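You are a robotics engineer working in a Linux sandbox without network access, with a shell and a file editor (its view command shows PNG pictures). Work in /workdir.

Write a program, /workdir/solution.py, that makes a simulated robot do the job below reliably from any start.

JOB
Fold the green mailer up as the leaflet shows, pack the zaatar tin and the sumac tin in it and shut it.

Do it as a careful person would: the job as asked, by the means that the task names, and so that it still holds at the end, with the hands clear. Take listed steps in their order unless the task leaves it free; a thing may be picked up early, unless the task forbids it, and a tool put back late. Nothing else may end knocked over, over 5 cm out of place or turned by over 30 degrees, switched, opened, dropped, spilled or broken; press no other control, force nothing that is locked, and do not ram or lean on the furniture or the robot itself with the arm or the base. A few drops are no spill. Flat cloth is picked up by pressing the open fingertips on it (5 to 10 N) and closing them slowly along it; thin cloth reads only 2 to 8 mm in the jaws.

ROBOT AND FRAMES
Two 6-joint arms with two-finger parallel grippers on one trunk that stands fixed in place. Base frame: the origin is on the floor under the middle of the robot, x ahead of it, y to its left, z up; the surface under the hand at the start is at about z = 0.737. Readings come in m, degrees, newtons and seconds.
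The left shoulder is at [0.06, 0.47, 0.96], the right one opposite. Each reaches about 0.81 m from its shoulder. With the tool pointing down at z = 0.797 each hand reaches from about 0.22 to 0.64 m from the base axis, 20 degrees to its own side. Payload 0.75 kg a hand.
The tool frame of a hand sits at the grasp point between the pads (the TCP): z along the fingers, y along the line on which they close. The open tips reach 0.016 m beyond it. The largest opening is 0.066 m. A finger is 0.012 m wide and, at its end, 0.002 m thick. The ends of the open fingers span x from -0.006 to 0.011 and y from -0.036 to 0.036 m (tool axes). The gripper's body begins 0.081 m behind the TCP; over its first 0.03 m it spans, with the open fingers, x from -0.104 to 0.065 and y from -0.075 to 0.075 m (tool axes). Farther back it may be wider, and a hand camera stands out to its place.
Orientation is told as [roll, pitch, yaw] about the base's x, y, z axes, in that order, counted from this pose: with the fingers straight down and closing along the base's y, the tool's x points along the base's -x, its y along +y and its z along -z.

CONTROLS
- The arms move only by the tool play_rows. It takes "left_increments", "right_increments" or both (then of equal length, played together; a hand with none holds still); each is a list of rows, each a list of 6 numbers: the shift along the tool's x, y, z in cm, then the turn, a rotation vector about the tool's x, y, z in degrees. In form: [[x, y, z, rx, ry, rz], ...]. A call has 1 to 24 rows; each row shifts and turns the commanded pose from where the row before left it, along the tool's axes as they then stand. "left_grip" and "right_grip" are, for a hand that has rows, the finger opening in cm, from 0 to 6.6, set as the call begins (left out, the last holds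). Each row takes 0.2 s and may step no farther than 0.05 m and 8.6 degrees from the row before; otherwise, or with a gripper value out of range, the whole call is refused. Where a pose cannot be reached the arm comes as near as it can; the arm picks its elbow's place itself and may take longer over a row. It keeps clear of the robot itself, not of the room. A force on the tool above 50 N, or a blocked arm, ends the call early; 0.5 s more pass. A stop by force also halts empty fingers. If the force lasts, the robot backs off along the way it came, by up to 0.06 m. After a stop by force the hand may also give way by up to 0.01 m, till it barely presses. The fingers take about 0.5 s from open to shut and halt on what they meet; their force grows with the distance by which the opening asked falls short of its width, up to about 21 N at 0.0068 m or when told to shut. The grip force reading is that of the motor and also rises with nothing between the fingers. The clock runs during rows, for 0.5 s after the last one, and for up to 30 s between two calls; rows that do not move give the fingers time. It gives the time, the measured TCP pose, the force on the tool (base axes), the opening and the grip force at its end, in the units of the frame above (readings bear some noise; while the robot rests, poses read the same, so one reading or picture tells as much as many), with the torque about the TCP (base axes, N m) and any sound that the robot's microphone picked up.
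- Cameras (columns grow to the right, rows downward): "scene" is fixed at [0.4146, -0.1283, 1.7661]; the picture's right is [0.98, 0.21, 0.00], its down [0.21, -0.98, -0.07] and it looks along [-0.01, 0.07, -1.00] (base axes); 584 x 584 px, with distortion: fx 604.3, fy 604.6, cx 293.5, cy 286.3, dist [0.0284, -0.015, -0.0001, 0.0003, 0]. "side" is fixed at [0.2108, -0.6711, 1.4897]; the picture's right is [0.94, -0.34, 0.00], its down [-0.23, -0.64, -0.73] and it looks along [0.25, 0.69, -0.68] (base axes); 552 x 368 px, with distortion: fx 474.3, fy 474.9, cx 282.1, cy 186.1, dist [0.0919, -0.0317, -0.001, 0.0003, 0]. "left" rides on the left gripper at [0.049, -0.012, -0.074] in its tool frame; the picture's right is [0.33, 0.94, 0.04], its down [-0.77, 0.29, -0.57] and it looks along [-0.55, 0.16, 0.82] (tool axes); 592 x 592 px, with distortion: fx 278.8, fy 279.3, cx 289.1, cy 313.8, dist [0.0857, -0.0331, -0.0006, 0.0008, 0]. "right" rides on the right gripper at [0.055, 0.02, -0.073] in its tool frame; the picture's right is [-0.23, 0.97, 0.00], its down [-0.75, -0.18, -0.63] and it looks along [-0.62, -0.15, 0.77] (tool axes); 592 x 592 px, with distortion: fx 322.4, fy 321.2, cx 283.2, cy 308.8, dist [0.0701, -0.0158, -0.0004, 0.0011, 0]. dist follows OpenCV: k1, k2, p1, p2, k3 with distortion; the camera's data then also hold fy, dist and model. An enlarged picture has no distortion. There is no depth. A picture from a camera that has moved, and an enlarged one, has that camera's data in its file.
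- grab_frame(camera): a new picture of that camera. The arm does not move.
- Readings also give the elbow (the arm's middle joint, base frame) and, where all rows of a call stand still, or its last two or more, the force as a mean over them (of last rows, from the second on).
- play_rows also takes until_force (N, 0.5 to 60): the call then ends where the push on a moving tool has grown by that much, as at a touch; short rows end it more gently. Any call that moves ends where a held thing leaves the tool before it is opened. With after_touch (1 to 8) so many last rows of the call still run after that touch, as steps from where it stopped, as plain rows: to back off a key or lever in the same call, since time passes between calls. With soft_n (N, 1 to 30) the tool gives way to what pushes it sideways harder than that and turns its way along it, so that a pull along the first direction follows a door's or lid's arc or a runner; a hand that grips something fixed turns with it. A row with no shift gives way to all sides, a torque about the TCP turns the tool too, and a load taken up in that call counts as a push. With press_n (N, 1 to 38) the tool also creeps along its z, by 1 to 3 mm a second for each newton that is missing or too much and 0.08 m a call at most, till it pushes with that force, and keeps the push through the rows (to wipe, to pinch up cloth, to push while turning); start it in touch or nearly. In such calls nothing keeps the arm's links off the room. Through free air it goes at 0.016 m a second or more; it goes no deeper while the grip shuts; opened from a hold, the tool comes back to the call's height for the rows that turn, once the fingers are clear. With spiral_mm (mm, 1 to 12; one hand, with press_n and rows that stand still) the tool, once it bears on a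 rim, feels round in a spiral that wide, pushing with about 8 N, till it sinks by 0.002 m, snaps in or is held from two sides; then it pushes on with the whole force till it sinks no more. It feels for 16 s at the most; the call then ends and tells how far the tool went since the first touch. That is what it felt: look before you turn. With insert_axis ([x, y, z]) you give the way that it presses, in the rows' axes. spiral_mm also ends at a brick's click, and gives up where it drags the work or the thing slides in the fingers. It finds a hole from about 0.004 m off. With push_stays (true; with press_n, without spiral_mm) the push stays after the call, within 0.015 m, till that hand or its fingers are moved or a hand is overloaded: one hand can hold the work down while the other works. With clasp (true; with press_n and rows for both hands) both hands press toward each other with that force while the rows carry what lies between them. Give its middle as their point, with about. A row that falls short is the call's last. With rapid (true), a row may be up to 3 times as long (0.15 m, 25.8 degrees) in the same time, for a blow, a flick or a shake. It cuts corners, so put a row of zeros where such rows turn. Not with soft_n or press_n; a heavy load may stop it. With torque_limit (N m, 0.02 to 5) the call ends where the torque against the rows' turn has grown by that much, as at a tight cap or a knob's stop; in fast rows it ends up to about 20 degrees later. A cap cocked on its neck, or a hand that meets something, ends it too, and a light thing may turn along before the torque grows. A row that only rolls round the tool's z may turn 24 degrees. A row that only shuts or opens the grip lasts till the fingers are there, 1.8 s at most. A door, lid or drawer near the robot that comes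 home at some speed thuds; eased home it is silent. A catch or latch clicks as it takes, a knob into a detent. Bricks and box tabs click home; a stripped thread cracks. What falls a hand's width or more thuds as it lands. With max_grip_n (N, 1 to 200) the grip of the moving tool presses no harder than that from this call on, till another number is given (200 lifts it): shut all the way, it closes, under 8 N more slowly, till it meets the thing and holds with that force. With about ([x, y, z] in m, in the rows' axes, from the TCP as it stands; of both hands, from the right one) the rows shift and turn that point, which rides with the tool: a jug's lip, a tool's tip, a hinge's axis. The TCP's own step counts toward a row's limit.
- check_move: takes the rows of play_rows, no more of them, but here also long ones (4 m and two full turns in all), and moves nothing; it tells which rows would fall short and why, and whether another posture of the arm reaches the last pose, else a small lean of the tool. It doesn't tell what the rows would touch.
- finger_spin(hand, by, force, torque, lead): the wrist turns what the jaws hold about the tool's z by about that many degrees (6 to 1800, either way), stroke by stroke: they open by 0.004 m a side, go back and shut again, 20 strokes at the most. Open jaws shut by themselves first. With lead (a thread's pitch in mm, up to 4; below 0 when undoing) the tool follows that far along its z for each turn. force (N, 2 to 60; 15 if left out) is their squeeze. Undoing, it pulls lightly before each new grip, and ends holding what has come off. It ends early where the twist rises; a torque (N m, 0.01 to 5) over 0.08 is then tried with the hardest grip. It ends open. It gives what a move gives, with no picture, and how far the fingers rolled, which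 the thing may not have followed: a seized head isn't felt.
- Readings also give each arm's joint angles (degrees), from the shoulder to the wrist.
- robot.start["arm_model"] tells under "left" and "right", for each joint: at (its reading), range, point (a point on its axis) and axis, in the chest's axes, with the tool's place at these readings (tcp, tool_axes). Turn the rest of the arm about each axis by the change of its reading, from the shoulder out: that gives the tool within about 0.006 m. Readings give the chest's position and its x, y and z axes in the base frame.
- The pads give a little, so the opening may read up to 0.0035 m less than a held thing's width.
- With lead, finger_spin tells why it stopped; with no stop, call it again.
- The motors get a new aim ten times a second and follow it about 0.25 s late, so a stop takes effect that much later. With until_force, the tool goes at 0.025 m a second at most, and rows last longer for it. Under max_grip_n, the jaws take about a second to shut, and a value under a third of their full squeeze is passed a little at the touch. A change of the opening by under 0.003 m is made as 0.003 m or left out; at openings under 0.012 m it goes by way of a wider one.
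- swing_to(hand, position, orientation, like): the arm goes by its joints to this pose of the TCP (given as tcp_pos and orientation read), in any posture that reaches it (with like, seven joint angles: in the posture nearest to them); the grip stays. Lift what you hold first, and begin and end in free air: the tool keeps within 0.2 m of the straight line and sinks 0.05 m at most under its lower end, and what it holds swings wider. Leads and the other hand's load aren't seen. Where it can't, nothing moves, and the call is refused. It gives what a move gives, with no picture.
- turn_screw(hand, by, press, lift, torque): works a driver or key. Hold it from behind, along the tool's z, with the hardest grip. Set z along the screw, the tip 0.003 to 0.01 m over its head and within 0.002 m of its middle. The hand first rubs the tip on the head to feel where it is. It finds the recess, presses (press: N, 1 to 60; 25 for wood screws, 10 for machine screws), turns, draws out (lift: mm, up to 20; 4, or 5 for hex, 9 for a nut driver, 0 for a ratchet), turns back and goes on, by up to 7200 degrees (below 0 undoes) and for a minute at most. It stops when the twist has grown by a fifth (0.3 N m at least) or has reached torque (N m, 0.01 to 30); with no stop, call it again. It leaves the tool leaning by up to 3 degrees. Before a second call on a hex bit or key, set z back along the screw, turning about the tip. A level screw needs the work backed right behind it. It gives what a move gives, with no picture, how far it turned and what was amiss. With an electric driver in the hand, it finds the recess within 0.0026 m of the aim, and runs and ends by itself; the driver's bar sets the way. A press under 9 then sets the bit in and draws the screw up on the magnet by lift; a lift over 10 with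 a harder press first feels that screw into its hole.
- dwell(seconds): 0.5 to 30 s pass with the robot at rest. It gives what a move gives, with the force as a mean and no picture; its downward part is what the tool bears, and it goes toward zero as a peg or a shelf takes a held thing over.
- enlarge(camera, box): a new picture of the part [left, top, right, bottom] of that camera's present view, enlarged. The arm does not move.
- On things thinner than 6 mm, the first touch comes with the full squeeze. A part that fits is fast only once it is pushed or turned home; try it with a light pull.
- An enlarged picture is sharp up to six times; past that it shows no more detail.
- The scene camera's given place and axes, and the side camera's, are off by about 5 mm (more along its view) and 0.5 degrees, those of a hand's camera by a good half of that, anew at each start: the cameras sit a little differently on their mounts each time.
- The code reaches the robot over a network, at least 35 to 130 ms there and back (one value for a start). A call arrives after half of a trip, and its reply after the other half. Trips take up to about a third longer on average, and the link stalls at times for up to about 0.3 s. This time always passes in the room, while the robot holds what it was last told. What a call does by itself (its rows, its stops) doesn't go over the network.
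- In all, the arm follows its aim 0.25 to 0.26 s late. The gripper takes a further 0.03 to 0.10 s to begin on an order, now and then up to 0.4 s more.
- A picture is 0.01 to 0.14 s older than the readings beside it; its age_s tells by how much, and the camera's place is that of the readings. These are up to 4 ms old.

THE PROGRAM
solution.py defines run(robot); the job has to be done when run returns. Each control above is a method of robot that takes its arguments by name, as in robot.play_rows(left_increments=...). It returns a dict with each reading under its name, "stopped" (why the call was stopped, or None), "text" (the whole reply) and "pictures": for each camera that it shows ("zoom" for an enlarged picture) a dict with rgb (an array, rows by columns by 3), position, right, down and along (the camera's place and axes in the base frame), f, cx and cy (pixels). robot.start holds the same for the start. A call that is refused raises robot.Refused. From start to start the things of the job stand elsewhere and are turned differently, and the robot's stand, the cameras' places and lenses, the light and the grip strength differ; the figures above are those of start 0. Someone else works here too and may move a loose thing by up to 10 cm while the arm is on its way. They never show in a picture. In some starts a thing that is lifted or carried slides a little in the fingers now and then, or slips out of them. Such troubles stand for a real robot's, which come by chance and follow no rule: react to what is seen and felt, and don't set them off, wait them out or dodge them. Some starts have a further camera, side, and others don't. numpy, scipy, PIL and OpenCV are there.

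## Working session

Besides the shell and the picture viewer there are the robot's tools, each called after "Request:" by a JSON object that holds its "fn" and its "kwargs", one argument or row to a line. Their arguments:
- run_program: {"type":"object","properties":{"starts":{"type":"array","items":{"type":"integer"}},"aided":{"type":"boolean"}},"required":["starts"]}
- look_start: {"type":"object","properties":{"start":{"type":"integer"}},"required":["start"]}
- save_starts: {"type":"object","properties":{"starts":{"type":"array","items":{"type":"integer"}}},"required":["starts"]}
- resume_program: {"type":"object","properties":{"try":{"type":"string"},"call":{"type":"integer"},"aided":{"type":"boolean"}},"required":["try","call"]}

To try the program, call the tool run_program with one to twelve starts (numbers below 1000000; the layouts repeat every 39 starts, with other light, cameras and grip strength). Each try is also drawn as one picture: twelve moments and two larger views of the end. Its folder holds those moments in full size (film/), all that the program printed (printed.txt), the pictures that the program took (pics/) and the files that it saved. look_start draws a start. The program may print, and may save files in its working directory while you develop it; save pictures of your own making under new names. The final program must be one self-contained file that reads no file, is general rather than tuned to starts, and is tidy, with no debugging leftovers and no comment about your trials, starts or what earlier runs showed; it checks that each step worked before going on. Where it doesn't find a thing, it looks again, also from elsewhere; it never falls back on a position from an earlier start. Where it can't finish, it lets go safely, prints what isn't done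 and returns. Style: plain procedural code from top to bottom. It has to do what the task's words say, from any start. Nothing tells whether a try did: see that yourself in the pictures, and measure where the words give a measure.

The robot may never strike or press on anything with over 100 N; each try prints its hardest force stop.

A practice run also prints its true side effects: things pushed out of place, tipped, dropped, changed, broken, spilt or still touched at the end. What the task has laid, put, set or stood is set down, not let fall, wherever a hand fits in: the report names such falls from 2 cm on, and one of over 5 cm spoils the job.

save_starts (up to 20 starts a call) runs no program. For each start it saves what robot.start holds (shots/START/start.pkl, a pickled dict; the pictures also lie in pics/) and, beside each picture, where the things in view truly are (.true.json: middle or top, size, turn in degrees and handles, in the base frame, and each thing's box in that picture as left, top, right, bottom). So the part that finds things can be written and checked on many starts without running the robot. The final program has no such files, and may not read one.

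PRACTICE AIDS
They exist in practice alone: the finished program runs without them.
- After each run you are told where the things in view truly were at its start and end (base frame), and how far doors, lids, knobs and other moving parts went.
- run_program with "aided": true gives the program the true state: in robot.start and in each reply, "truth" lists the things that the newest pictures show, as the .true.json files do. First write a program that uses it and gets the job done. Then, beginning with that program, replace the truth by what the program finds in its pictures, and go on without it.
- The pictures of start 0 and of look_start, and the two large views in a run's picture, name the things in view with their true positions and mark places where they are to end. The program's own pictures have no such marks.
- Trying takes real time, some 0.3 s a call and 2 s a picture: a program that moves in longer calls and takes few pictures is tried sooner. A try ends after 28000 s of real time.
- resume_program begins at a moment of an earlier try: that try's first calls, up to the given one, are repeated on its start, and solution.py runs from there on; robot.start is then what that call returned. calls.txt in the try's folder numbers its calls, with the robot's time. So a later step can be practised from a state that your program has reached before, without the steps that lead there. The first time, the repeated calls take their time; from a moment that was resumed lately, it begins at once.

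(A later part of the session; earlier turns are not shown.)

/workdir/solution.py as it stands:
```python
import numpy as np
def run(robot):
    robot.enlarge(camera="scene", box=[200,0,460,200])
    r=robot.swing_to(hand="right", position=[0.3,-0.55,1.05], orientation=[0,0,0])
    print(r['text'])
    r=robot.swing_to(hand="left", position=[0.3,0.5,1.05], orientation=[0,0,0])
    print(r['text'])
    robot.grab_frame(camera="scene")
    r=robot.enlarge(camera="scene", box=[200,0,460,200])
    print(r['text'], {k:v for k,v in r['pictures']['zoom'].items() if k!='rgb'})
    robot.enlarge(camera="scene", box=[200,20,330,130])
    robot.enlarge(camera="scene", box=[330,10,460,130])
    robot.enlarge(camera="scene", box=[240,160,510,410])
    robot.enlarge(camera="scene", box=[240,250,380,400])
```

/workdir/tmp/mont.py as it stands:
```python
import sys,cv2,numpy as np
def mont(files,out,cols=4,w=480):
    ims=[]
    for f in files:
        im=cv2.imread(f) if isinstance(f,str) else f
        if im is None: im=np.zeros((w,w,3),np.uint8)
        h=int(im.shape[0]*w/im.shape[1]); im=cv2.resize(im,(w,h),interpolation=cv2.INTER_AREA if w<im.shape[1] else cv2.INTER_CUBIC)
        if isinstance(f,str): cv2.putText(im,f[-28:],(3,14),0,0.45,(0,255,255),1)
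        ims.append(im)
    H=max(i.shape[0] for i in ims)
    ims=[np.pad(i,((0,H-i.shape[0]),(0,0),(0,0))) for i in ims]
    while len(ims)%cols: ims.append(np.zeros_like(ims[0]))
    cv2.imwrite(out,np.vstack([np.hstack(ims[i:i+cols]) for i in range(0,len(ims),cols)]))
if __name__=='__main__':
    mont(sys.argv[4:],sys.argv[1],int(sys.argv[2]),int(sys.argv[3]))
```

View /workdir/tmp/r.png

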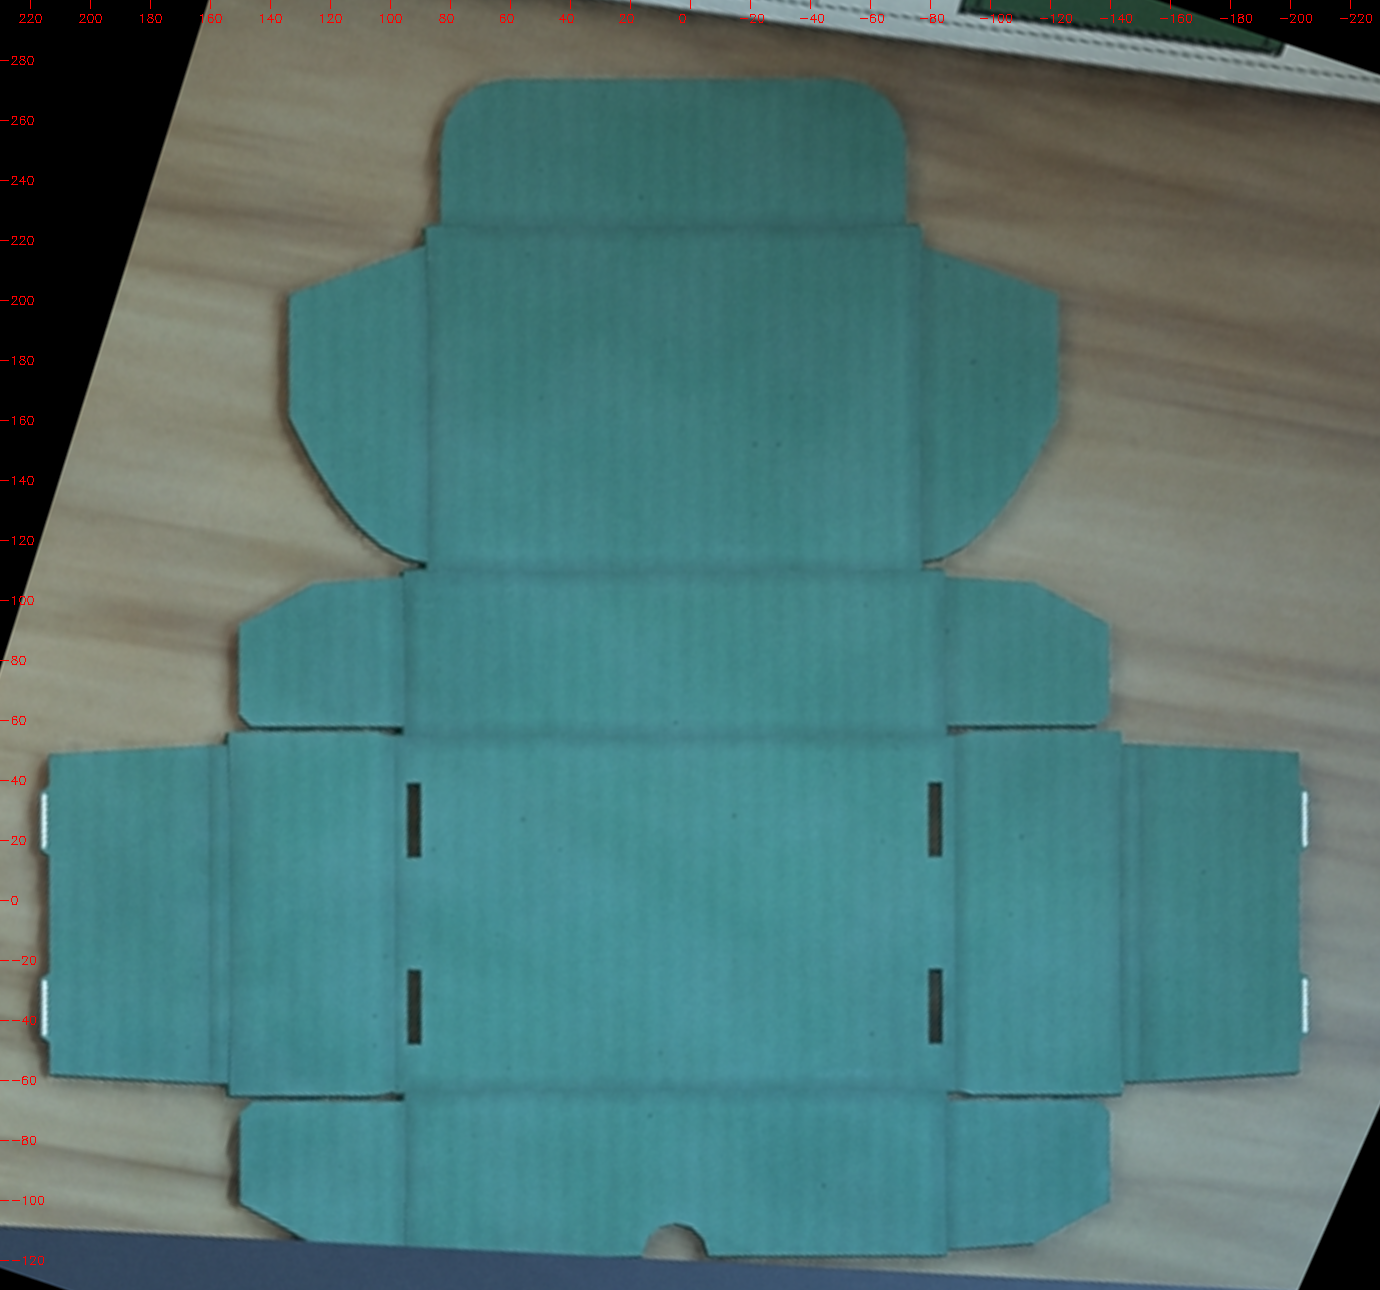

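```bash
cd /workdir; mkdir -p dev
cat > dev/lib0.py <<'E'
import numpy as np, cv2
from scipy.spatial.transform import Rotation as Rot
DOWN=np.diag([-1.,1,-1])
HANDS=('left','right')
S={}
def pose(p,R):
    T=np.eye(4);T[:3,:3]=R;T[:3,3]=p;return T
def rot(ax,deg): return Rot.from_euler(ax,deg,degrees=True).as_matrix()
def read_pose(r,h): return pose(r[h+'_tcp_pos'],rot('xyz',r[h+'_orientation'])@DOWN)
def begin(robot):
    S['robot']=robot;S['last']=robot.start
    S['cmd']={h:read_pose(robot.start,h) for h in HANDS}
def between(A,B,s):
    rv=Rot.from_matrix(A[:3,:3].T@B[:3,:3]).as_rotvec()
    return pose(A[:3,3]+(B[:3,3]-A[:3,3])*s,A[:3,:3]@Rot.from_rotvec(rv*s).as_matrix())
def row(A,B):
    D=np.linalg.inv(A)@B
    return [*(D[:3,3]*100),*Rot.from_matrix(D[:3,:3]).as_rotvec(degrees=True)]
def go(left=None,right=None,step=0.03,grip={},hold=0,**kw):
    W={h:(w if isinstance(w,list) else [w]) for h,w in (('left',left),('right',right)) if w is not None}
    n=len(next(iter(W.values())))
    P={h:[S['cmd'][h]] for h in W}
    for i in range(n):
        k=1
        for h in W:
            d=np.array(row(P[h][-1],W[h][i]))
            k=max(k,int(np.ceil(np.linalg.norm(d[:3])/100/step)),int(np.ceil(np.linalg.norm(d[3:])/8)))
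        for h in W:
            A=P[h][-1];P[h]+=[between(A,W[h][i],(j+1)/k) for j in range(k)]
    for h in W: P[h]+=[P[h][-1]]*hold
    N=len(next(iter(P.values())))-1
    for a in range(0,N,24):
        b=min(N,a+24);args=dict(kw)
        for h in W:
            args[h+'_increments']=[[float(x) for x in row(P[h][i],P[h][i+1])] for i in range(a,b)]
            if h in grip: args[h+'_grip']=grip[h]
        r=S['robot'].play_rows(**args);S['last']=r
        for h in W: S['cmd'][h]=P[h][b]
        if r['stopped']:
            print('STOPPED',r['stopped'])
            for h in W: S['cmd'][h]=read_pose(r,h)
            break
    return r
def err(h):
    M=read_pose(S['last'],h);C=S['cmd'][h]
    return np.round((M[:3,3]-C[:3,3])*1000,1),np.round(Rot.from_matrix(M[:3,:3]@C[:3,:3].T).as_rotvec(degrees=True),1),S['last'][h+'_wrist_force']
E
cat > dev/e1.py <<'E'
import time
def run(robot):
    begin(robot)
    t=time.time()
    r=go(right=pose([0.36,-0.2,0.9],DOWN),grip={'right':3})
    print(time.time()-t,r['text'],list(r),list(r.get('pictures',{})))
    print(err('right'))
    for i in range(3):
        go(right=S['cmd']['right']);print('still',err('right'))
    for ax in range(3):
      for d in [1,1,1,1,1,-1,-1,-1,-1,-1]:
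        T=S['cmd']['right'].copy();T[ax,3]+=d*0.002
        go(right=T);print(ax,d,err('right'),S['last']['right_tcp_pos'])
    print(time.time()-t)
    go(left=pose([0.36,0.0,0.93],rot('z',-90)@rot('y',-55)@DOWN))
    print(err('left'))
    r=robot.grab_frame(camera='left')
    print(r['truth'],list(r))
    go(right=pose([0.36,-0.2,0.9],rot('z',-90)@DOWN))
    robot.grab_frame(camera='left')
    robot.grab_frame(camera='right')
    go(right=pose([0.36,-0.2,0.9],rot('z',-90)@DOWN),grip={'right':0},hold=3)
    robot.grab_frame(camera='left')
    robot.grab_frame(camera='right')
    robot.grab_frame(camera='side')
    print(time.time()-t)
E
cat dev/lib0.py dev/e1.py > solution.py
```

```text
(no output)
```

Request:
{"fn": "run_program", "kwargs": {
  "starts": [0],
  "aided": true
}}

```text
start 0: the program ran to its end; ended at 35 s after 43 calls; force stops 0; side effects: none; picture: runs/004_start0/film.png
truly, at the start (base frame, m): green mailer middle [0.394, -0.146, 0.738], turned -92.0 degrees; zaatar tin middle [0.451, 0.133, 0.761], turned -29.0 degrees; green mailer inside top [0.398, -0.146, 0.74], turned -92.0 degrees; sumac tin middle [0.351, 0.147, 0.761], turned 118.0 degrees; narrow beech board middle [0.412, 0.132, 0.741], turned -78.0 degrees; green mailer left inner wall middle [0.401, 0.036, 0.738], turned to 0.0 degrees (shut 90.0, open 0.0); green mailer left wall top middle [0.4, 0.006, 0.738], turned to 0.0 degrees (shut 90.0, open 0.0); green mailer left outer wall middle [0.398, -0.025, 0.738], turned to -0.0 degrees (shut 90.0, open 0.0); green mailer left front ear middle [0.313, -0.027, 0.738], turned to -0.0 degrees (shut 90.0, open 0.0); green mailer left back ear middle [0.483, -0.034, 0.738], turned to 0.0 degrees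 (shut 90.0, open 0.0); green mailer right outer wall middle [0.389, -0.267, 0.738], turned to -0.0 degrees (shut 90.0, open 0.0); green mailer right front ear middle [0.304, -0.259, 0.738], turned to -0.0 degrees (shut 90.0, open 0.0); green mailer right wall top middle [0.388, -0.298, 0.738], turned to 0.0 degrees (shut 90.0, open 0.0); green mailer front wall middle [0.308, -0.143, 0.738], turned to 0.0 degrees (shut 90.0, open 0.0); green mailer right inner wall middle [0.387, -0.328, 0.738], turned to 0.0 degrees (shut 90.0, open 0.0); green mailer right back ear middle [0.475, -0.265, 0.738], turned to 0.0 degrees (shut 90.0, open 0.0)
truly, at the end (base frame, m): green mailer middle [0.394, -0.146, 0.738], turned -92.0 degrees; zaatar tin middle [0.451, 0.133, 0.761], turned -29.0 degrees; green mailer inside top [0.398, -0.146, 0.74], turned -92.0 degrees; sumac tin middle [0.351, 0.147, 0.761], turned 118.0 degrees; green mailer right outer wall middle [0.389, -0.267, 0.738], turned to -0.0 degrees (shut 90.0, open 0.0); green mailer front wall middle [0.308, -0.143, 0.738], turned to 0.0 degrees (shut 90.0, open 0.0); green mailer right front ear middle [0.304, -0.259, 0.738], turned to -0.0 degrees (shut 90.0, open 0.0); green mailer right wall top middle [0.388, -0.298, 0.738], turned to 0.0 degrees (shut 90.0, open 0.0); green mailer left front ear middle [0.313, -0.027, 0.738], turned to -0.0 degrees (shut 90.0, open 0.0); green mailer left wall top middle [0.4, 0.006, 0.738], turned to 0.0 degrees (shut 90.0, open 0.0); green mailer left outer wall middle [0.398, -0.025, 0.738], turned to -0.0 degrees (shut 90.0, open 0.0); green mailer left inner wall middle [0.401, 0.036, 0.738], turned to 0.0 degrees (shut 90.0, open 0.0); green mailer right inner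 wall middle [0.387, -0.328, 0.738], turned to 0.0 degrees (shut 90.0, open 0.0); green mailer right back ear middle [0.475, -0.265, 0.738], turned to 0.0 degrees (shut 90.0, open 0.0); green mailer back wall middle [0.481, -0.149, 0.738], turned to -0.0 degrees (shut 90.0, open 0.0); green mailer left back ear middle [0.483, -0.034, 0.738], turned to 0.0 degrees (shut 90.0, open 0.0)
truly, parts that move: green mailer left inner wall turns from 90 (shut) to 0 (open) degrees: 0 at the start, 0 to 0 on the way, 0 at the end; green mailer left wall top turns from 90 (shut) to 0 (open) degrees: 0 at the start, 0 to 0 on the way, 0 at the end; green mailer left outer wall turns from 90 (shut) to 0 (open) degrees: -0 at the start, -0 to -0 on the way, -0 at the end; green mailer left front ear turns from 90 (shut) to 0 (open) degrees: -0 at the start, -0 to -0 on the way, -0 at the end; green mailer left back ear turns from 90 (shut) to 0 (open) degrees: 0 at the start, 0 to 0 on the way, 0 at the end; green mailer right outer wall turns from 90 (shut) to 0 (open) degrees: -0 at the start, -0 to -0 on the way, -0 at the end; green mailer right front ear turns from 90 (shut) to 0 (open) degrees: -0 at the start, -0 to -0 on the way, -0 at the end; green mailer right wall top turns from 90 (shut) to 0 (open) degrees: 0 at the start, 0 to 0 on the way, 0 at the end
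.738], 'moves': 'turns', 'axis': [-1.0, 0.04, 0.0], 'pivot': [0.39, -0.239, 0.738], 'now': -0.0, 'shut_open': [90.0, 0.0]}, {'name': 'green mailer front wall', 'centre': [0.308, -0.143, 0.738], 'moves': 'turns', 'axis': [0.04, 1.0, 0.0], 'pivot': [0.335, -0.144, 0.738], 'now': 0.0, 'shut_open': [90.0, 0.0]}, {'name': 'green mailer right front ear', 'centre': [0.304, -0.259, 0.738], 'handles': [[0.308, -0.28, 0.738]], 'moves': 'turns', 'axis': [-1.0, 0.04, 0.0], 'pivot': [0.303, -0.233, 0.738], 'now': -0.0, 'shut_open': [90.0, 0.0]}, {'name': 'green mailer right wall top', 'centre': [0.388, -0.298, 0.738], 'moves': 'turns', 'axis': [-1.0, 0.04, 0.0], 'pivot': [0.388, -0.294, 0.738], 'now': 0.0, 'shut_open': [90.0, 0.0]}, {'name': 'green mailer left front ear', 'centre': [0.313, -0.027, 0.738], 'handles': [[0.318, -0.006, 0.738]], 'moves': 'turns', 'axis': [1.0, -0.04, 0.0], 'pivot': [0.31, -0.053, 0.738], 'now': -0.0, 'shut_open': [90.0, 0.0]}, {'name': 'green mailer left wall top', 'centre': [0.4, 0.006, 0.738], 'moves': 'turns', 'axis': [1.0, -0.04, 0.0], 'pivot': [0.399, 0.002, 0.738], 'now': 0.0, 'shut_open': [90.0, 0.0]}, {'name': 'green mailer left outer wall', 'centre': [0.398, -0.025, 0.738], 'moves': 'turns', 'axis': [1.0, -0.04, 0.0], 'pivot': [0.397, -0.053, 0.738], 'now': -0.0, 'shut_open': [90.0, 0.0]}, {'name': 'green mailer left inner wall', 'centre': [0.401, 0.036, 0.738], 'handles': [[0.401, 0.055, 0.738]], 'moves': 'turns', 'axis': [1.0, -0.04, 0.0], 'pivot': [0.4, 0.009, 0.738], 'now': 0.0, 'shut_open': [90.0, 0.0]}, {'name': 'green mailer right inner wall', 'centre': [0.387, -0.328, 0.738], 'handles': [[0.386, -0.347, 0.738]], 'moves': 'turns', 'axis': [-1.0, 0.04, 0.0], 'pivot': [0.388, -0.301, 0.738], 'now': 0.0, 'shut_open': [90.0, 0.0]}, {'name': 'green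 mailer right back ear', 'centre': [0.475, -0.265, 0.738], 'handles': [[0.47, -0.286, 0.738]], 'moves': 'turns', 'axis': [-1.0, 0.04, 0.0], 'pivot': [0.478, -0.239, 0.738], 'now': 0.0, 'shut_open': [90.0, 0.0]}, {'name': 'green mailer back wall', 'centre': [0.481, -0.149, 0.738], 'moves': 'turns', 'axis': [-0.04, -1.0, 0.0], 'pivot': [0.453, -0.148, 0.738], 'now': -0.0, 'shut_open': [90.0, 0.0]}, {'name': 'green mailer left back ear', 'centre': [0.483, -0.034, 0.738], 'handles': [[0.48, -0.012, 0.738]], 'moves': 'turns', 'axis': [1.0, -0.04, 0.0], 'pivot': [0.484, -0.06, 0.738], 'now': 0.0, 'shut_open': [90.0, 0.0]}] ['stopped', 'text', 'taken', 'truth', 'pictures']
21.930696487426758
```

```bash
cd /workdir; grep -v "^left_\|^chest" runs/004_start0/printed.txt | cut -c1-200; grep "^chest axes" runs/004_start0/printed.txt; python3 tmp/mont.py tmp/m.png 3 600 $(ls runs/004_start0/pics/*.png | tail -6)
```

```text
0.7781679630279541 t: 1.6
right_tcp_pos: [0.3641, -0.1996, 0.9061]
right_orientation: [0.4, -0.6, 0.1]
right_wrist_force: [1.6, 0.9, 3.1]
right_torque: [-0.09, 0.19, 0.0]
right_grip_width: 0.0299
right_gripper_force: 0.0
right_joint angles: [41.7, 14.7, 0.0, 100.8, -0.1, 63.8, 41.5]
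right_elbow: [0.1599, -0.3811, 1.235]
right joints allow a turn about the tool's z of: [130.0, -210.0]
(array([4.1, 0.4, 6.1]), array([ 0.4, -0.6,  0.1]), [1.6, 0.9, 3.1])
still (array([4.2, 0.2, 4.9]), array([ 0.4, -0.6,  0.1]), [1.3, 0.4, 3.2])
still (array([4.2, 0.2, 4.9]), array([ 0.4, -0.6,  0.1]), [0.2, 0.9, 3.6])
still (array([4.2, 0.2, 4.9]), array([ 0.4, -0.6,  0.1]), [-0.1, 1.2, 3.1])
0 1 (array([1.9, 0.2, 4. ]), array([ 0.3, -0.5,  0.1]), [-1.9, -0.8, 1.7]) [0.3639, -0.1998, 0.904]
0 1 (array([-0.1,  0. ,  2.3]), array([ 0.2, -0.4,  0.1]), [-3.0, -3.9, 0.2]) [0.3639, -0.2, 0.9023]
0 1 (array([-1.6,  0.3,  1.5]), array([ 0.1, -0.3,  0.1]), [-5.4, -4.6, -0.3]) [0.3644, -0.1997, 0.9015]
0 1 (array([-1.6,  0.8,  1.9]), array([ 0.1, -0.3,  0.1]), [-5.6, -3.7, -1.0]) [0.3664, -0.1992, 0.9019]
0 1 (array([-2.2, -0.2,  0.7]), array([ 0.1, -0.3,  0.1]), [-5.0, -4.9, 0.1]) [0.3678, -0.2002, 0.9007]
0 -1 (array([-0.1,  0. ,  0.9]), array([ 0.1, -0.3,  0.1]), [-2.7, -3.0, -0.7]) [0.3679, -0.2, 0.9009]
0 -1 (array([1.9, 0. , 1. ]), array([ 0.1, -0.3,  0.1]), [1.2, 0.5, 1.2]) [0.3679, -0.2, 0.901]
0 -1 (array([2.9, 0. , 0.5]), array([ 0. , -0.2,  0.1]), [3.7, 3.0, 1.3]) [0.3669, -0.2, 0.9005]
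0 -1 (array([ 2.1,  0.1, -1.6]), array([-0.2,  0.1,  0.2]), [4.5, 3.9, 0.1]) [0.3641, -0.1999, 0.8984]
0 -1 (array([ 1.7, -0.3, -3.7]), array([-0.4,  0.3,  0.2]), [5.5, 4.0, -0.1]) [0.3617, -0.2003, 0.8963]
1 1 (array([ 0.3, -1.3, -4.1]), array([-0.4,  0.3,  0.2]), [3.7, 3.1, -1.9]) [0.3603, -0.1993, 0.8959]
1 1 (array([-0.6, -2.6, -4.2]), array([-0.4,  0.3,  0.2]), [-0.9, -1.6, -2.6]) [0.3594, -0.1986, 0.8958]
1 1 (array([-0.4, -3. , -3.2]), array([-0.3,  0.2,  0.2]), [-2.3, -2.1, -2.3]) [0.3596, -0.197, 0.8968]
1 1 (array([ 0.2, -2.3, -1.2]), array([-0.1, -0.1,  0.2]), [-3.6, -3.7, -1.3]) [0.3602, -0.1943, 0.8988]
1 1 (array([ 0.4, -1.5,  1.2]), array([ 0.1, -0.3,  0.1]), [-5.8, -4.2, 0.8]) [0.3604, -0.1915, 0.9012]
1 -1 (array([0.4, 0.5, 1.3]), array([ 0.1, -0.3,  0.1]), [-1.9, -1.2, -1.7]) [0.3604, -0.1915, 0.9013]
1 -1 (array([0.5, 2.6, 1.3]), array([ 0.1, -0.3,  0.1]), [2.2, 2.3, 1.3]) [0.3605, -0.1914, 0.9013]
1 -1 (array([-0.1,  2.5, -0.1]), array([-0.1, -0.1,  0.2]), [3.6, 4.6, -0.1]) [0.3599, -0.1935, 0.8999]
1 -1 (array([-0.5,  2. , -2.5]), array([-0.3,  0.2,  0.2]), [5.1, 3.9, 0.3]) [0.3595, -0.196, 0.8975]
1 -1 (array([ 0. ,  1.9, -3.5]), array([-0.4,  0.3,  0.2]), [5.6, 4.7, -0.9]) [0.36, -0.1981, 0.8965]
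2 1 (array([ 0. ,  1.9, -5.5]), array([-0.4,  0.3,  0.2]), [4.8, 6.4, -2.5]) [0.36, -0.1981, 0.8965]
2 1 (array([ 0. ,  0.9, -6.3]), array([-0.4,  0.3,  0.2]), [6.0, 4.9, -3.2]) [0.36, -0.1991, 0.8977]
2 1 (array([-0.8,  0.3, -7.2]), array([-0.6,  0.4,  0.2]), [2.8, 3.1, -3.9]) [0.3592, -0.1997, 0.8988]
2 1 (array([-1.7, -0.5, -8.5]), array([-0.7,  0.6,  0.2]), [2.0, 2.4, -4.9]) [0.3583, -0.2005, 0.8995]
2 1 (array([-2.2, -1.3, -8.5]), array([-0.8,  0.7,  0.2]), [-0.2, 1.6, -4.8]) [0.3578, -0.2013, 0.9015]
2 -1 (array([-2.2, -1.3, -6.3]), array([-0.8,  0.7,  0.2]), [0.9, 0.5, -2.2]) [0.3578, -0.2013, 0.9017]
2 -1 (array([-2. , -0.6, -4.1]), array([-0.6,  0.5,  0.2]), [0.6, 0.6, -1.5]) [0.358, -0.2006, 0.9019]
2 -1 (array([-0.8,  0.1, -2. ]), array([-0.4,  0.2,  0.2]), [1.0, 1.8, -0.8]) [0.3592, -0.1999, 0.902]
2 -1 (array([-0.1,  0.9, -0.3]), array([-0.1, -0. ,  0.2]), [2.6, 1.9, 0.6]) [0.3599, -0.1991, 0.9017]
2 -1 (array([0.8, 1.8, 1.7]), array([ 0.1, -0.2,  0.2]), [2.2, 2.7, 1.2]) [0.3608, -0.1982, 0.9017]
14.543059825897217
(array([-2.1,  2.4,  1.4]), array([ 0.4, -0.5,  0.2]), [-4.1, 5.0, 0.6])
[{'name': 'green mailer', 'centre': [0.394, -0.146, 0.738], 'size': [0.186, 0.118, 0.003], 'yaw': -92.0, 'tilt': 0, 'foot_top_z': [0.737, 0.74]}, {'name': 'zaatar tin', 'centre': [0.451, 0.133, 0.761]
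21.930696487426758
chest axes: [[1.0, 0.0, 0.0], [0.0, 1.0, 0.0], [0.0, 0.0, 1.0]] ['stopped', 'text', 't', 'left_tcp_pos', 'left_orientation', 'left_wrist_force', 'left_torque', 'left_grip_width', 'left_gripper_force', 'left_joint angles', 'left_elbow', 'right_tcp_pos', 'right_orientation', 'right_wrist_force', 'right_torque', 'right_grip_width', 'right_gripper_force', 'right_joint angles', 'right_elbow', "right joints allow a turn about the tool's z of", 'chest position', 'chest axes', 'truth', 'pictures'] []
```

View /workdir/tmp/m.png

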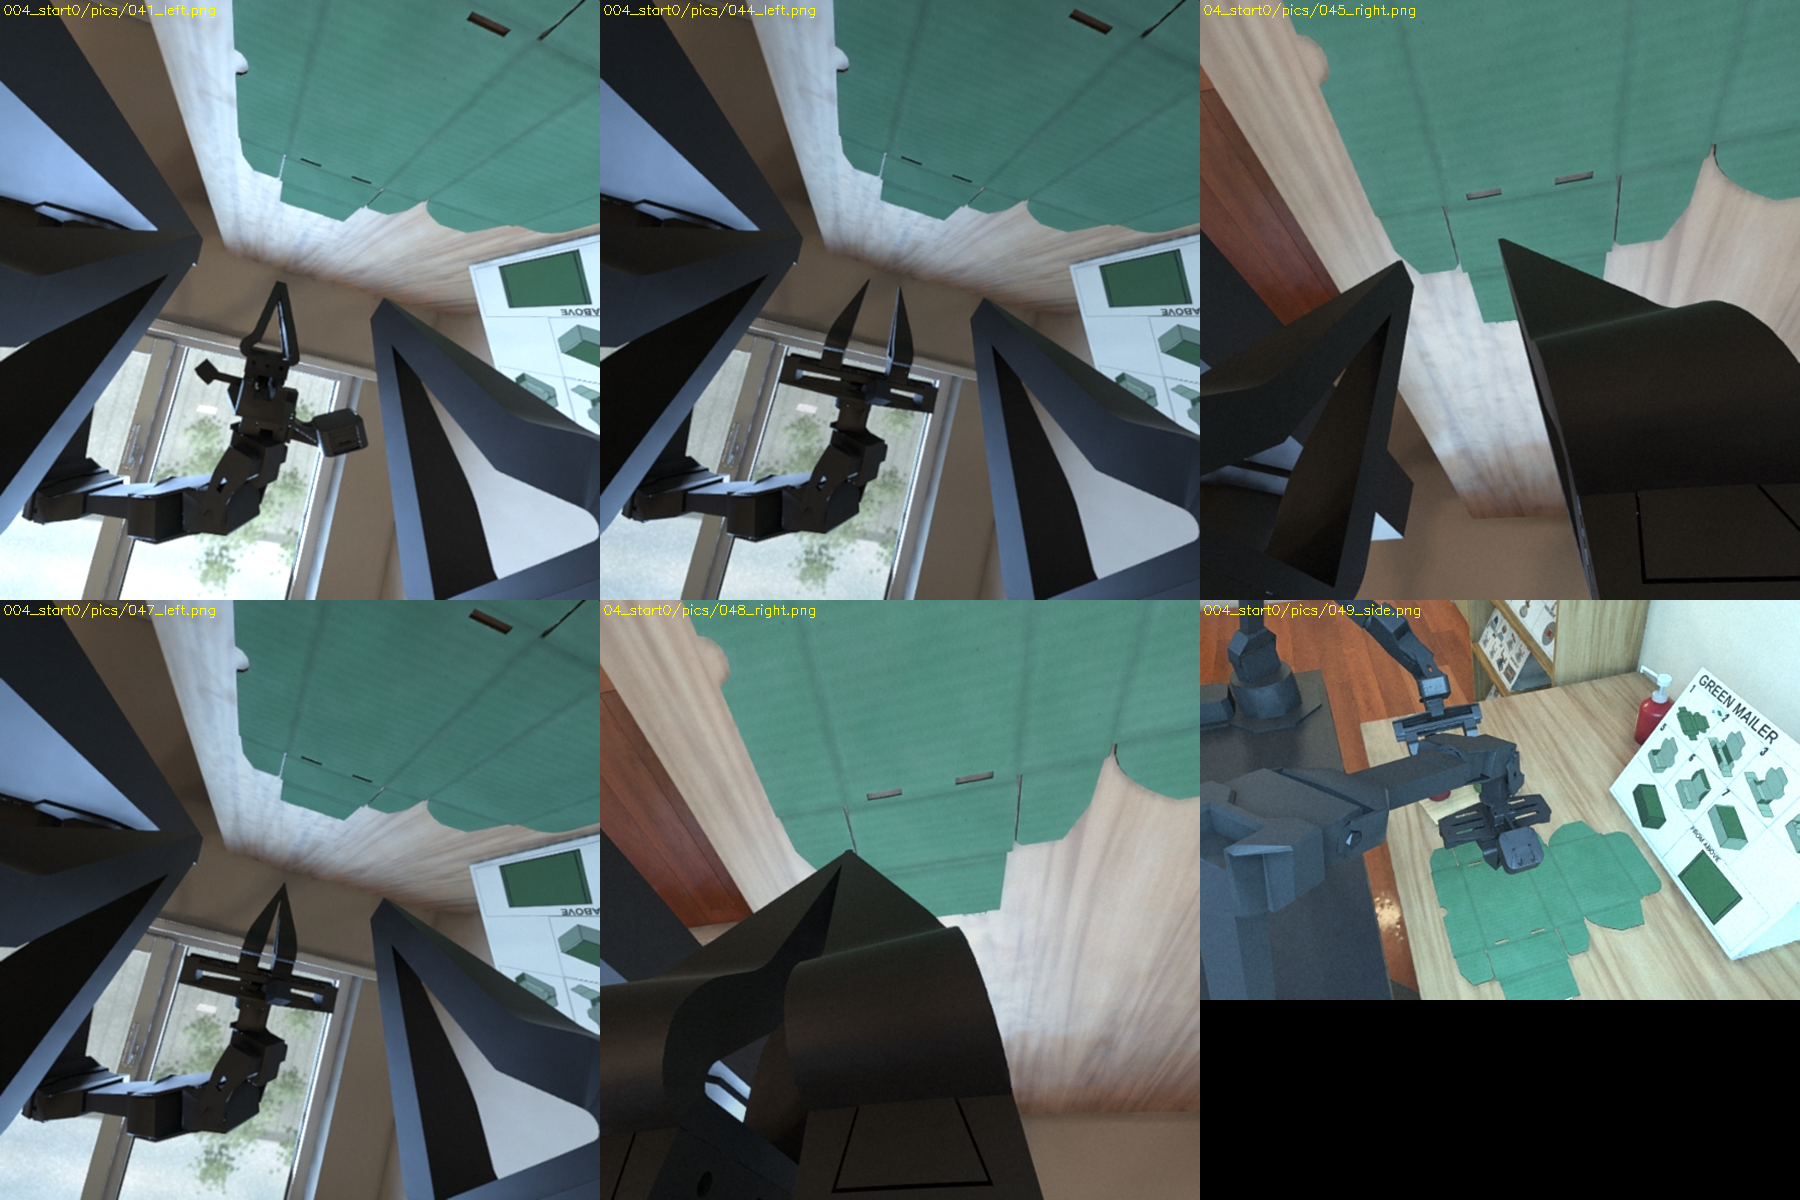

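```bash
cd /workdir
cat > dev/e2.py <<'E'
import pickle
def run(robot):
    begin(robot)
    m=[t for t in robot.start['truth'] if t['name']=='green mailer'][0]
    c=np.array(m['centre']);D=[]
    rng=np.random.default_rng(1)
    park={'left':pose([0.33,0.4,1.05],DOWN),'right':pose([0.33,-0.55,1.05],DOWN)}
    go(left=park['left'],right=park['right'],grip={'left':0,'right':0},step=0.045)
    D.append(('scene',None,None,robot.grab_frame(camera='scene')['pictures']['scene']))
    for h,sg in(('right',1),('left',-1)):
        for yaw in(-90,-45,0,45,90,135,180):
            for k in range(3):
                R=rot('z',yaw*sg)
                tilt=[(0,0),(30,0),(-25,15)][k]
                R=R@rot('x',tilt[0])@rot('y',tilt[1])@DOWN
                look=R@np.array([-0.3,0,1]);look/=-look[2]
                p=c+np.array([0.02,0,0])-look*0.11+np.r_[rng.uniform(-.02,.02,2),0]
                T=pose(p,R)
                r=go(**{h:T},step=0.04,hold=2,grip={h:6.6 if k else 0})
                pic=robot.grab_frame(camera=h)['pictures'][h]
                D.append((h,T,{k:v for k,v in r.items() if k!='truth'},pic))
        go(**{h:[pose(p+[0,0,0.1],rot('z',90*sg)@DOWN),park[h]]},step=0.045)
    # gripper portraits
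    go(right=pose([0.36,-0.25,0.9],DOWN),left=pose([0.36,0.05,0.9],rot('z',-90)@rot('y',-55)@DOWN),hold=2,grip={'left':6.6,'right':6.6})
    for yaw in(0,-90):
        r=go(right=pose([0.36,-0.25,0.9],rot('z',yaw)@DOWN),hold=2)
        D.append(('portrait',None,{k:v for k,v in r.items() if k!='truth'},robot.enlarge(camera='left',box=[170,290,370,490])['pictures']['zoom']))
    pickle.dump((m,robot.start['arm_model'],D),open('cal.pkl','wb'))
E
cat dev/lib0.py dev/e2.py > solution.py
```

```text
(no output)
```

Request:
{"fn": "run_program", "kwargs": {
  "starts": [0,19],
  "aided": true
}}

```text
start 0: the program ran to its end; ended at 114 s after 93 calls; force stops 0; side effects: none; picture: runs/005_start0/film.png
truly, at the start (base frame, m): green mailer middle [0.394, -0.146, 0.738], turned -92.0 degrees; zaatar tin middle [0.451, 0.133, 0.761], turned -29.0 degrees; green mailer inside top [0.398, -0.146, 0.74], turned -92.0 degrees; sumac tin middle [0.351, 0.147, 0.761], turned 118.0 degrees; narrow beech board middle [0.412, 0.132, 0.741], turned -78.0 degrees; green mailer left inner wall middle [0.401, 0.036, 0.738], turned to 0.0 degrees (shut 90.0, open 0.0); green mailer left wall top middle [0.4, 0.006, 0.738], turned to 0.0 degrees (shut 90.0, open 0.0); green mailer left outer wall middle [0.398, -0.025, 0.738], turned to -0.0 degrees (shut 90.0, open 0.0); green mailer left front ear middle [0.313, -0.027, 0.738], turned to -0.0 degrees (shut 90.0, open 0.0); green mailer left back ear middle [0.483, -0.034, 0.738], turned to 0.0 degrees (shut 90.0, open 0.0); green mailer right outer wall middle [0.389, -0.267, 0.738], turned to -0.0 degrees (shut 90.0, open 0.0); green mailer right front ear middle [0.304, -0.259, 0.738], turned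 to -0.0 degrees (shut 90.0, open 0.0); green mailer right wall top middle [0.388, -0.298, 0.738], turned to 0.0 degrees (shut 90.0, open 0.0); green mailer front wall middle [0.308, -0.143, 0.738], turned to 0.0 degrees (shut 90.0, open 0.0); green mailer right inner wall middle [0.387, -0.328, 0.738], turned to 0.0 degrees (shut 90.0, open 0.0); green mailer right back ear middle [0.475, -0.265, 0.738], turned to 0.0 degrees (shut 90.0, open 0.0)
truly, at the end (base frame, m): green mailer middle [0.394, -0.146, 0.738], turned -92.0 degrees; zaatar tin middle [0.451, 0.133, 0.761], turned -29.0 degrees; green mailer inside top [0.398, -0.146, 0.74], turned -92.0 degrees; sumac tin middle [0.351, 0.147, 0.761], turned 118.0 degrees; narrow beech board middle [0.412, 0.132, 0.741], turned -78.0 degrees; green mailer left inner wall middle [0.401, 0.036, 0.738], turned to 0.0 degrees (shut 90.0, open 0.0); green mailer left wall top middle [0.4, 0.006, 0.738], turned to 0.0 degrees (shut 90.0, open 0.0); green mailer left back ear middle [0.483, -0.034, 0.738], turned to 0.0 degrees (shut 90.0, open 0.0); green mailer left outer wall middle [0.398, -0.025, 0.738], turned to -0.0 degrees (shut 90.0, open 0.0); green mailer left lid wing middle [0.571, -0.051, 0.738], turned to 0.0 degrees (shut 90.0, open 0.0); green mailer left front ear middle [0.313, -0.027, 0.738], turned to -0.0 degrees (shut 90.0, open 0.0); green mailer right inner wall middle [0.387, -0.328, 0.738], turned to 0.0 degrees (shut 90.0, open 0.0); green mailer right wall top middle [0.388, -0.298, 0.738], turned to 0.0 degrees (shut 90.0, open 0.0); green mailer back wall middle [0.481, -0.149, 0.738], turned to -0.0 degrees (shut 90.0, open 0.0); green mailer lid middle [0.565, -0.153, 0.738], turned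 to -0.0 degrees (shut 90.0, open 0.0); green mailer right front ear middle [0.304, -0.259, 0.738], turned to -0.0 degrees (shut 90.0, open 0.0)
truly, parts that move: green mailer left inner wall turns from 90 (shut) to 0 (open) degrees: 0 at the start, 0 to 0 on the way, 0 at the end; green mailer left wall top turns from 90 (shut) to 0 (open) degrees: 0 at the start, 0 to 0 on the way, 0 at the end; green mailer left outer wall turns from 90 (shut) to 0 (open) degrees: -0 at the start, -0 to -0 on the way, -0 at the end; green mailer left front ear turns from 90 (shut) to 0 (open) degrees: -0 at the start, -0 to -0 on the way, -0 at the end; green mailer left back ear turns from 90 (shut) to 0 (open) degrees: 0 at the start, 0 to 0 on the way, 0 at the end; green mailer right outer wall turns from 90 (shut) to 0 (open) degrees: -0 at the start, -0 to -0 on the way, -0 at the end; green mailer right front ear turns from 90 (shut) to 0 (open) degrees: -0 at the start, -0 to -0 on the way, -0 at the end; green mailer right wall top turns from 90 (shut) to 0 (open) degrees: 0 at the start, 0 to 0 on the way, 0 at the end
STOPPED stopped in row 24 (left hand): the arm was blocked; the commanded pose is now the measured one

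start 19: the program ran to its end; ended at 121 s after 94 calls; force stops 0; side effects: none; picture: runs/005_start19/film.png
truly, at the start (base frame, m): green mailer middle [0.377, -0.246, 0.743], turned -88.0 degrees; zaatar tin middle [0.357, 0.044, 0.766], turned 69.0 degrees; green mailer inside top [0.381, -0.246, 0.745], turned -88.0 degrees; sumac tin middle [0.46, 0.023, 0.766], turned 129.0 degrees; green mailer right outer wall middle [0.381, -0.367, 0.743], turned to -0.0 degrees (shut 90.0, open 0.0); green mailer right wall top middle [0.382, -0.398, 0.743], turned to 0.0 degrees (shut 90.0, open 0.0); green mailer right inner wall middle [0.384, -0.428, 0.743], turned to 0.0 degrees (shut 90.0, open 0.0); green mailer right back ear middle [0.466, -0.359, 0.743], turned to 0.0 degrees (shut 90.0, open 0.0); green mailer right front ear middle [0.296, -0.365, 0.743], turned to -0.0 degrees (shut 90.0, open 0.0); green mailer back wall middle [0.464, -0.243, 0.743], turned to -0.0 degrees (shut 90.0, open 0.0); green mailer right lid wing middle [0.554, -0.342, 0.743], turned to 0.0 degrees (shut 90.0, open 0.0); green mailer left inner wall middle [0.37, -0.064, 0.743], turned to 0.0 degrees (shut 90.0, open 0.0); green mailer front wall middle [0.291, -0.249, 0.743], turned to 0.0 degrees (shut 90.0, open 0.0); green mailer left wall top middle [0.372, -0.094, 0.743], turned to 0.0 degrees (shut 90.0, open 0.0); green mailer left front ear middle [0.288, -0.133, 0.743], turned to -0.0 degrees (shut 90.0, open 0.0); narrow beech board middle [0.433, 0.036, 0.747], turned -88.0 degrees
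truly, at the end (base frame, m): green mailer middle [0.377, -0.246, 0.743], turned -88.0 degrees; zaatar tin middle [0.357, 0.044, 0.766], turned 69.0 degrees; green mailer inside top [0.381, -0.246, 0.745], turned -88.0 degrees; sumac tin middle [0.46, 0.023, 0.766], turned 129.0 degrees; green mailer back wall middle [0.464, -0.243, 0.743], turned to -0.0 degrees (shut 90.0, open 0.0); green mailer front wall middle [0.291, -0.249, 0.743], turned to 0.0 degrees (shut 90.0, open 0.0); green mailer left outer wall middle [0.373, -0.125, 0.743], turned to -0.0 degrees (shut 90.0, open 0.0); green mailer right outer wall middle [0.381, -0.367, 0.743], turned to -0.0 degrees (shut 90.0, open 0.0); green mailer left back ear middle [0.458, -0.127, 0.743], turned to 0.0 degrees (shut 90.0, open 0.0); green mailer left front ear middle [0.288, -0.133, 0.743], turned to -0.0 degrees (shut 90.0, open 0.0); green mailer left wall top middle [0.372, -0.094, 0.743], turned to 0.0 degrees (shut 90.0, open 0.0); green mailer right back ear middle [0.466, -0.359, 0.743], turned to 0.0 degrees (shut 90.0, open 0.0); green mailer right front ear middle [0.296, -0.365, 0.743], turned to -0.0 degrees (shut 90.0, open 0.0); green mailer right wall top middle [0.382, -0.398, 0.743], turned to 0.0 degrees (shut 90.0, open 0.0); green mailer lid middle [0.548, -0.24, 0.743], turned to -0.0 degrees (shut 90.0, open 0.0); green mailer left inner wall middle [0.37, -0.064, 0.743], turned to 0.0 degrees (shut 90.0, open 0.0)
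truly, parts that move: green mailer right outer wall turns from 90 (shut) to 0 (open) degrees: -0 at the start, -0 to -0 on the way, -0 at the end; green mailer right wall top turns from 90 (shut) to 0 (open) degrees: 0 at the start, 0 to 0 on the way, 0 at the end; green mailer right inner wall turns from 90 (shut) to 0 (open) degrees: 0 at the start, 0 to 0 on the way, 0 at the end; green mailer right back ear turns from 90 (shut) to 0 (open) degrees: 0 at the start, 0 to 0 on the way, 0 at the end; green mailer right front ear turns from 90 (shut) to 0 (open) degrees: -0 at the start, -0 to -0 on the way, -0 at the end; green mailer back wall turns from 90 (shut) to 0 (open) degrees: -0 at the start, -0 to -0 on the way, -0 at the end; green mailer right lid wing turns from 90 (shut) to 0 (open) degrees: 0 at the start, 0 to 0 on the way, 0 at the end; green mailer left inner wall turns from 90 (shut) to 0 (open) degrees: 0 at the start, 0 to 0 on the way, 0 at the end
```

```bash
cd /workdir; find . -name cal.pkl; python3 - <<'E'
import pickle,cv2,numpy as np,glob,sys
sys.path[:0]=['dev','tmp']
from lib0 import *
from mont import mont
m,am,D=pickle.load(open(glob.glob('runs/005_start0/**/cal.pkl',recursive=True)[0],'rb'))
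ims=[]
for (k,_,r,c),ax in zip(D[-2:],(0,1)):
    T=read_pose(r,'right')
    A,Z=np.meshgrid(np.arange(-150,150,1/3),np.arange(-260,60,1/3))
    L=np.zeros(A.shape+(3,));L[...,ax]=A/1000;L[...,2]=Z/1000
    P=L@T[:3,:3].T+T[:3,3]-c['position']
    x=P@c['right']/(P@c['along'])*c['f']+c['cx']; y=P@c['down']/(P@c['along'])*c['f']+c['cy']
    o=cv2.remap(c['rgb'][...,::-1].copy(),x.astype('f'),y.astype('f'),cv2.INTER_CUBIC)
    o=(255*(o/255)**0.5).astype(np.uint8)
    for t in range(-140,150,20): cv2.line(o,((t+150)*3,0),((t+150)*3,2000),(0,0,255)); cv2.putText(o,str(t),((t+150)*3,12),0,0.4,(0,0,255))
    for t in range(-240,60,20): cv2.line(o,(0,(t+260)*3),(2000,(t+260)*3),(0,0,255)); cv2.putText(o,str(t),(0,(t+260)*3),0,0.4,(0,0,255))
    ims.append(o)
mont(ims,'tmp/m.png',2,900)
E
```

```text
./runs/005_start19/cal.pkl
./runs/005_start0/cal.pkl
```

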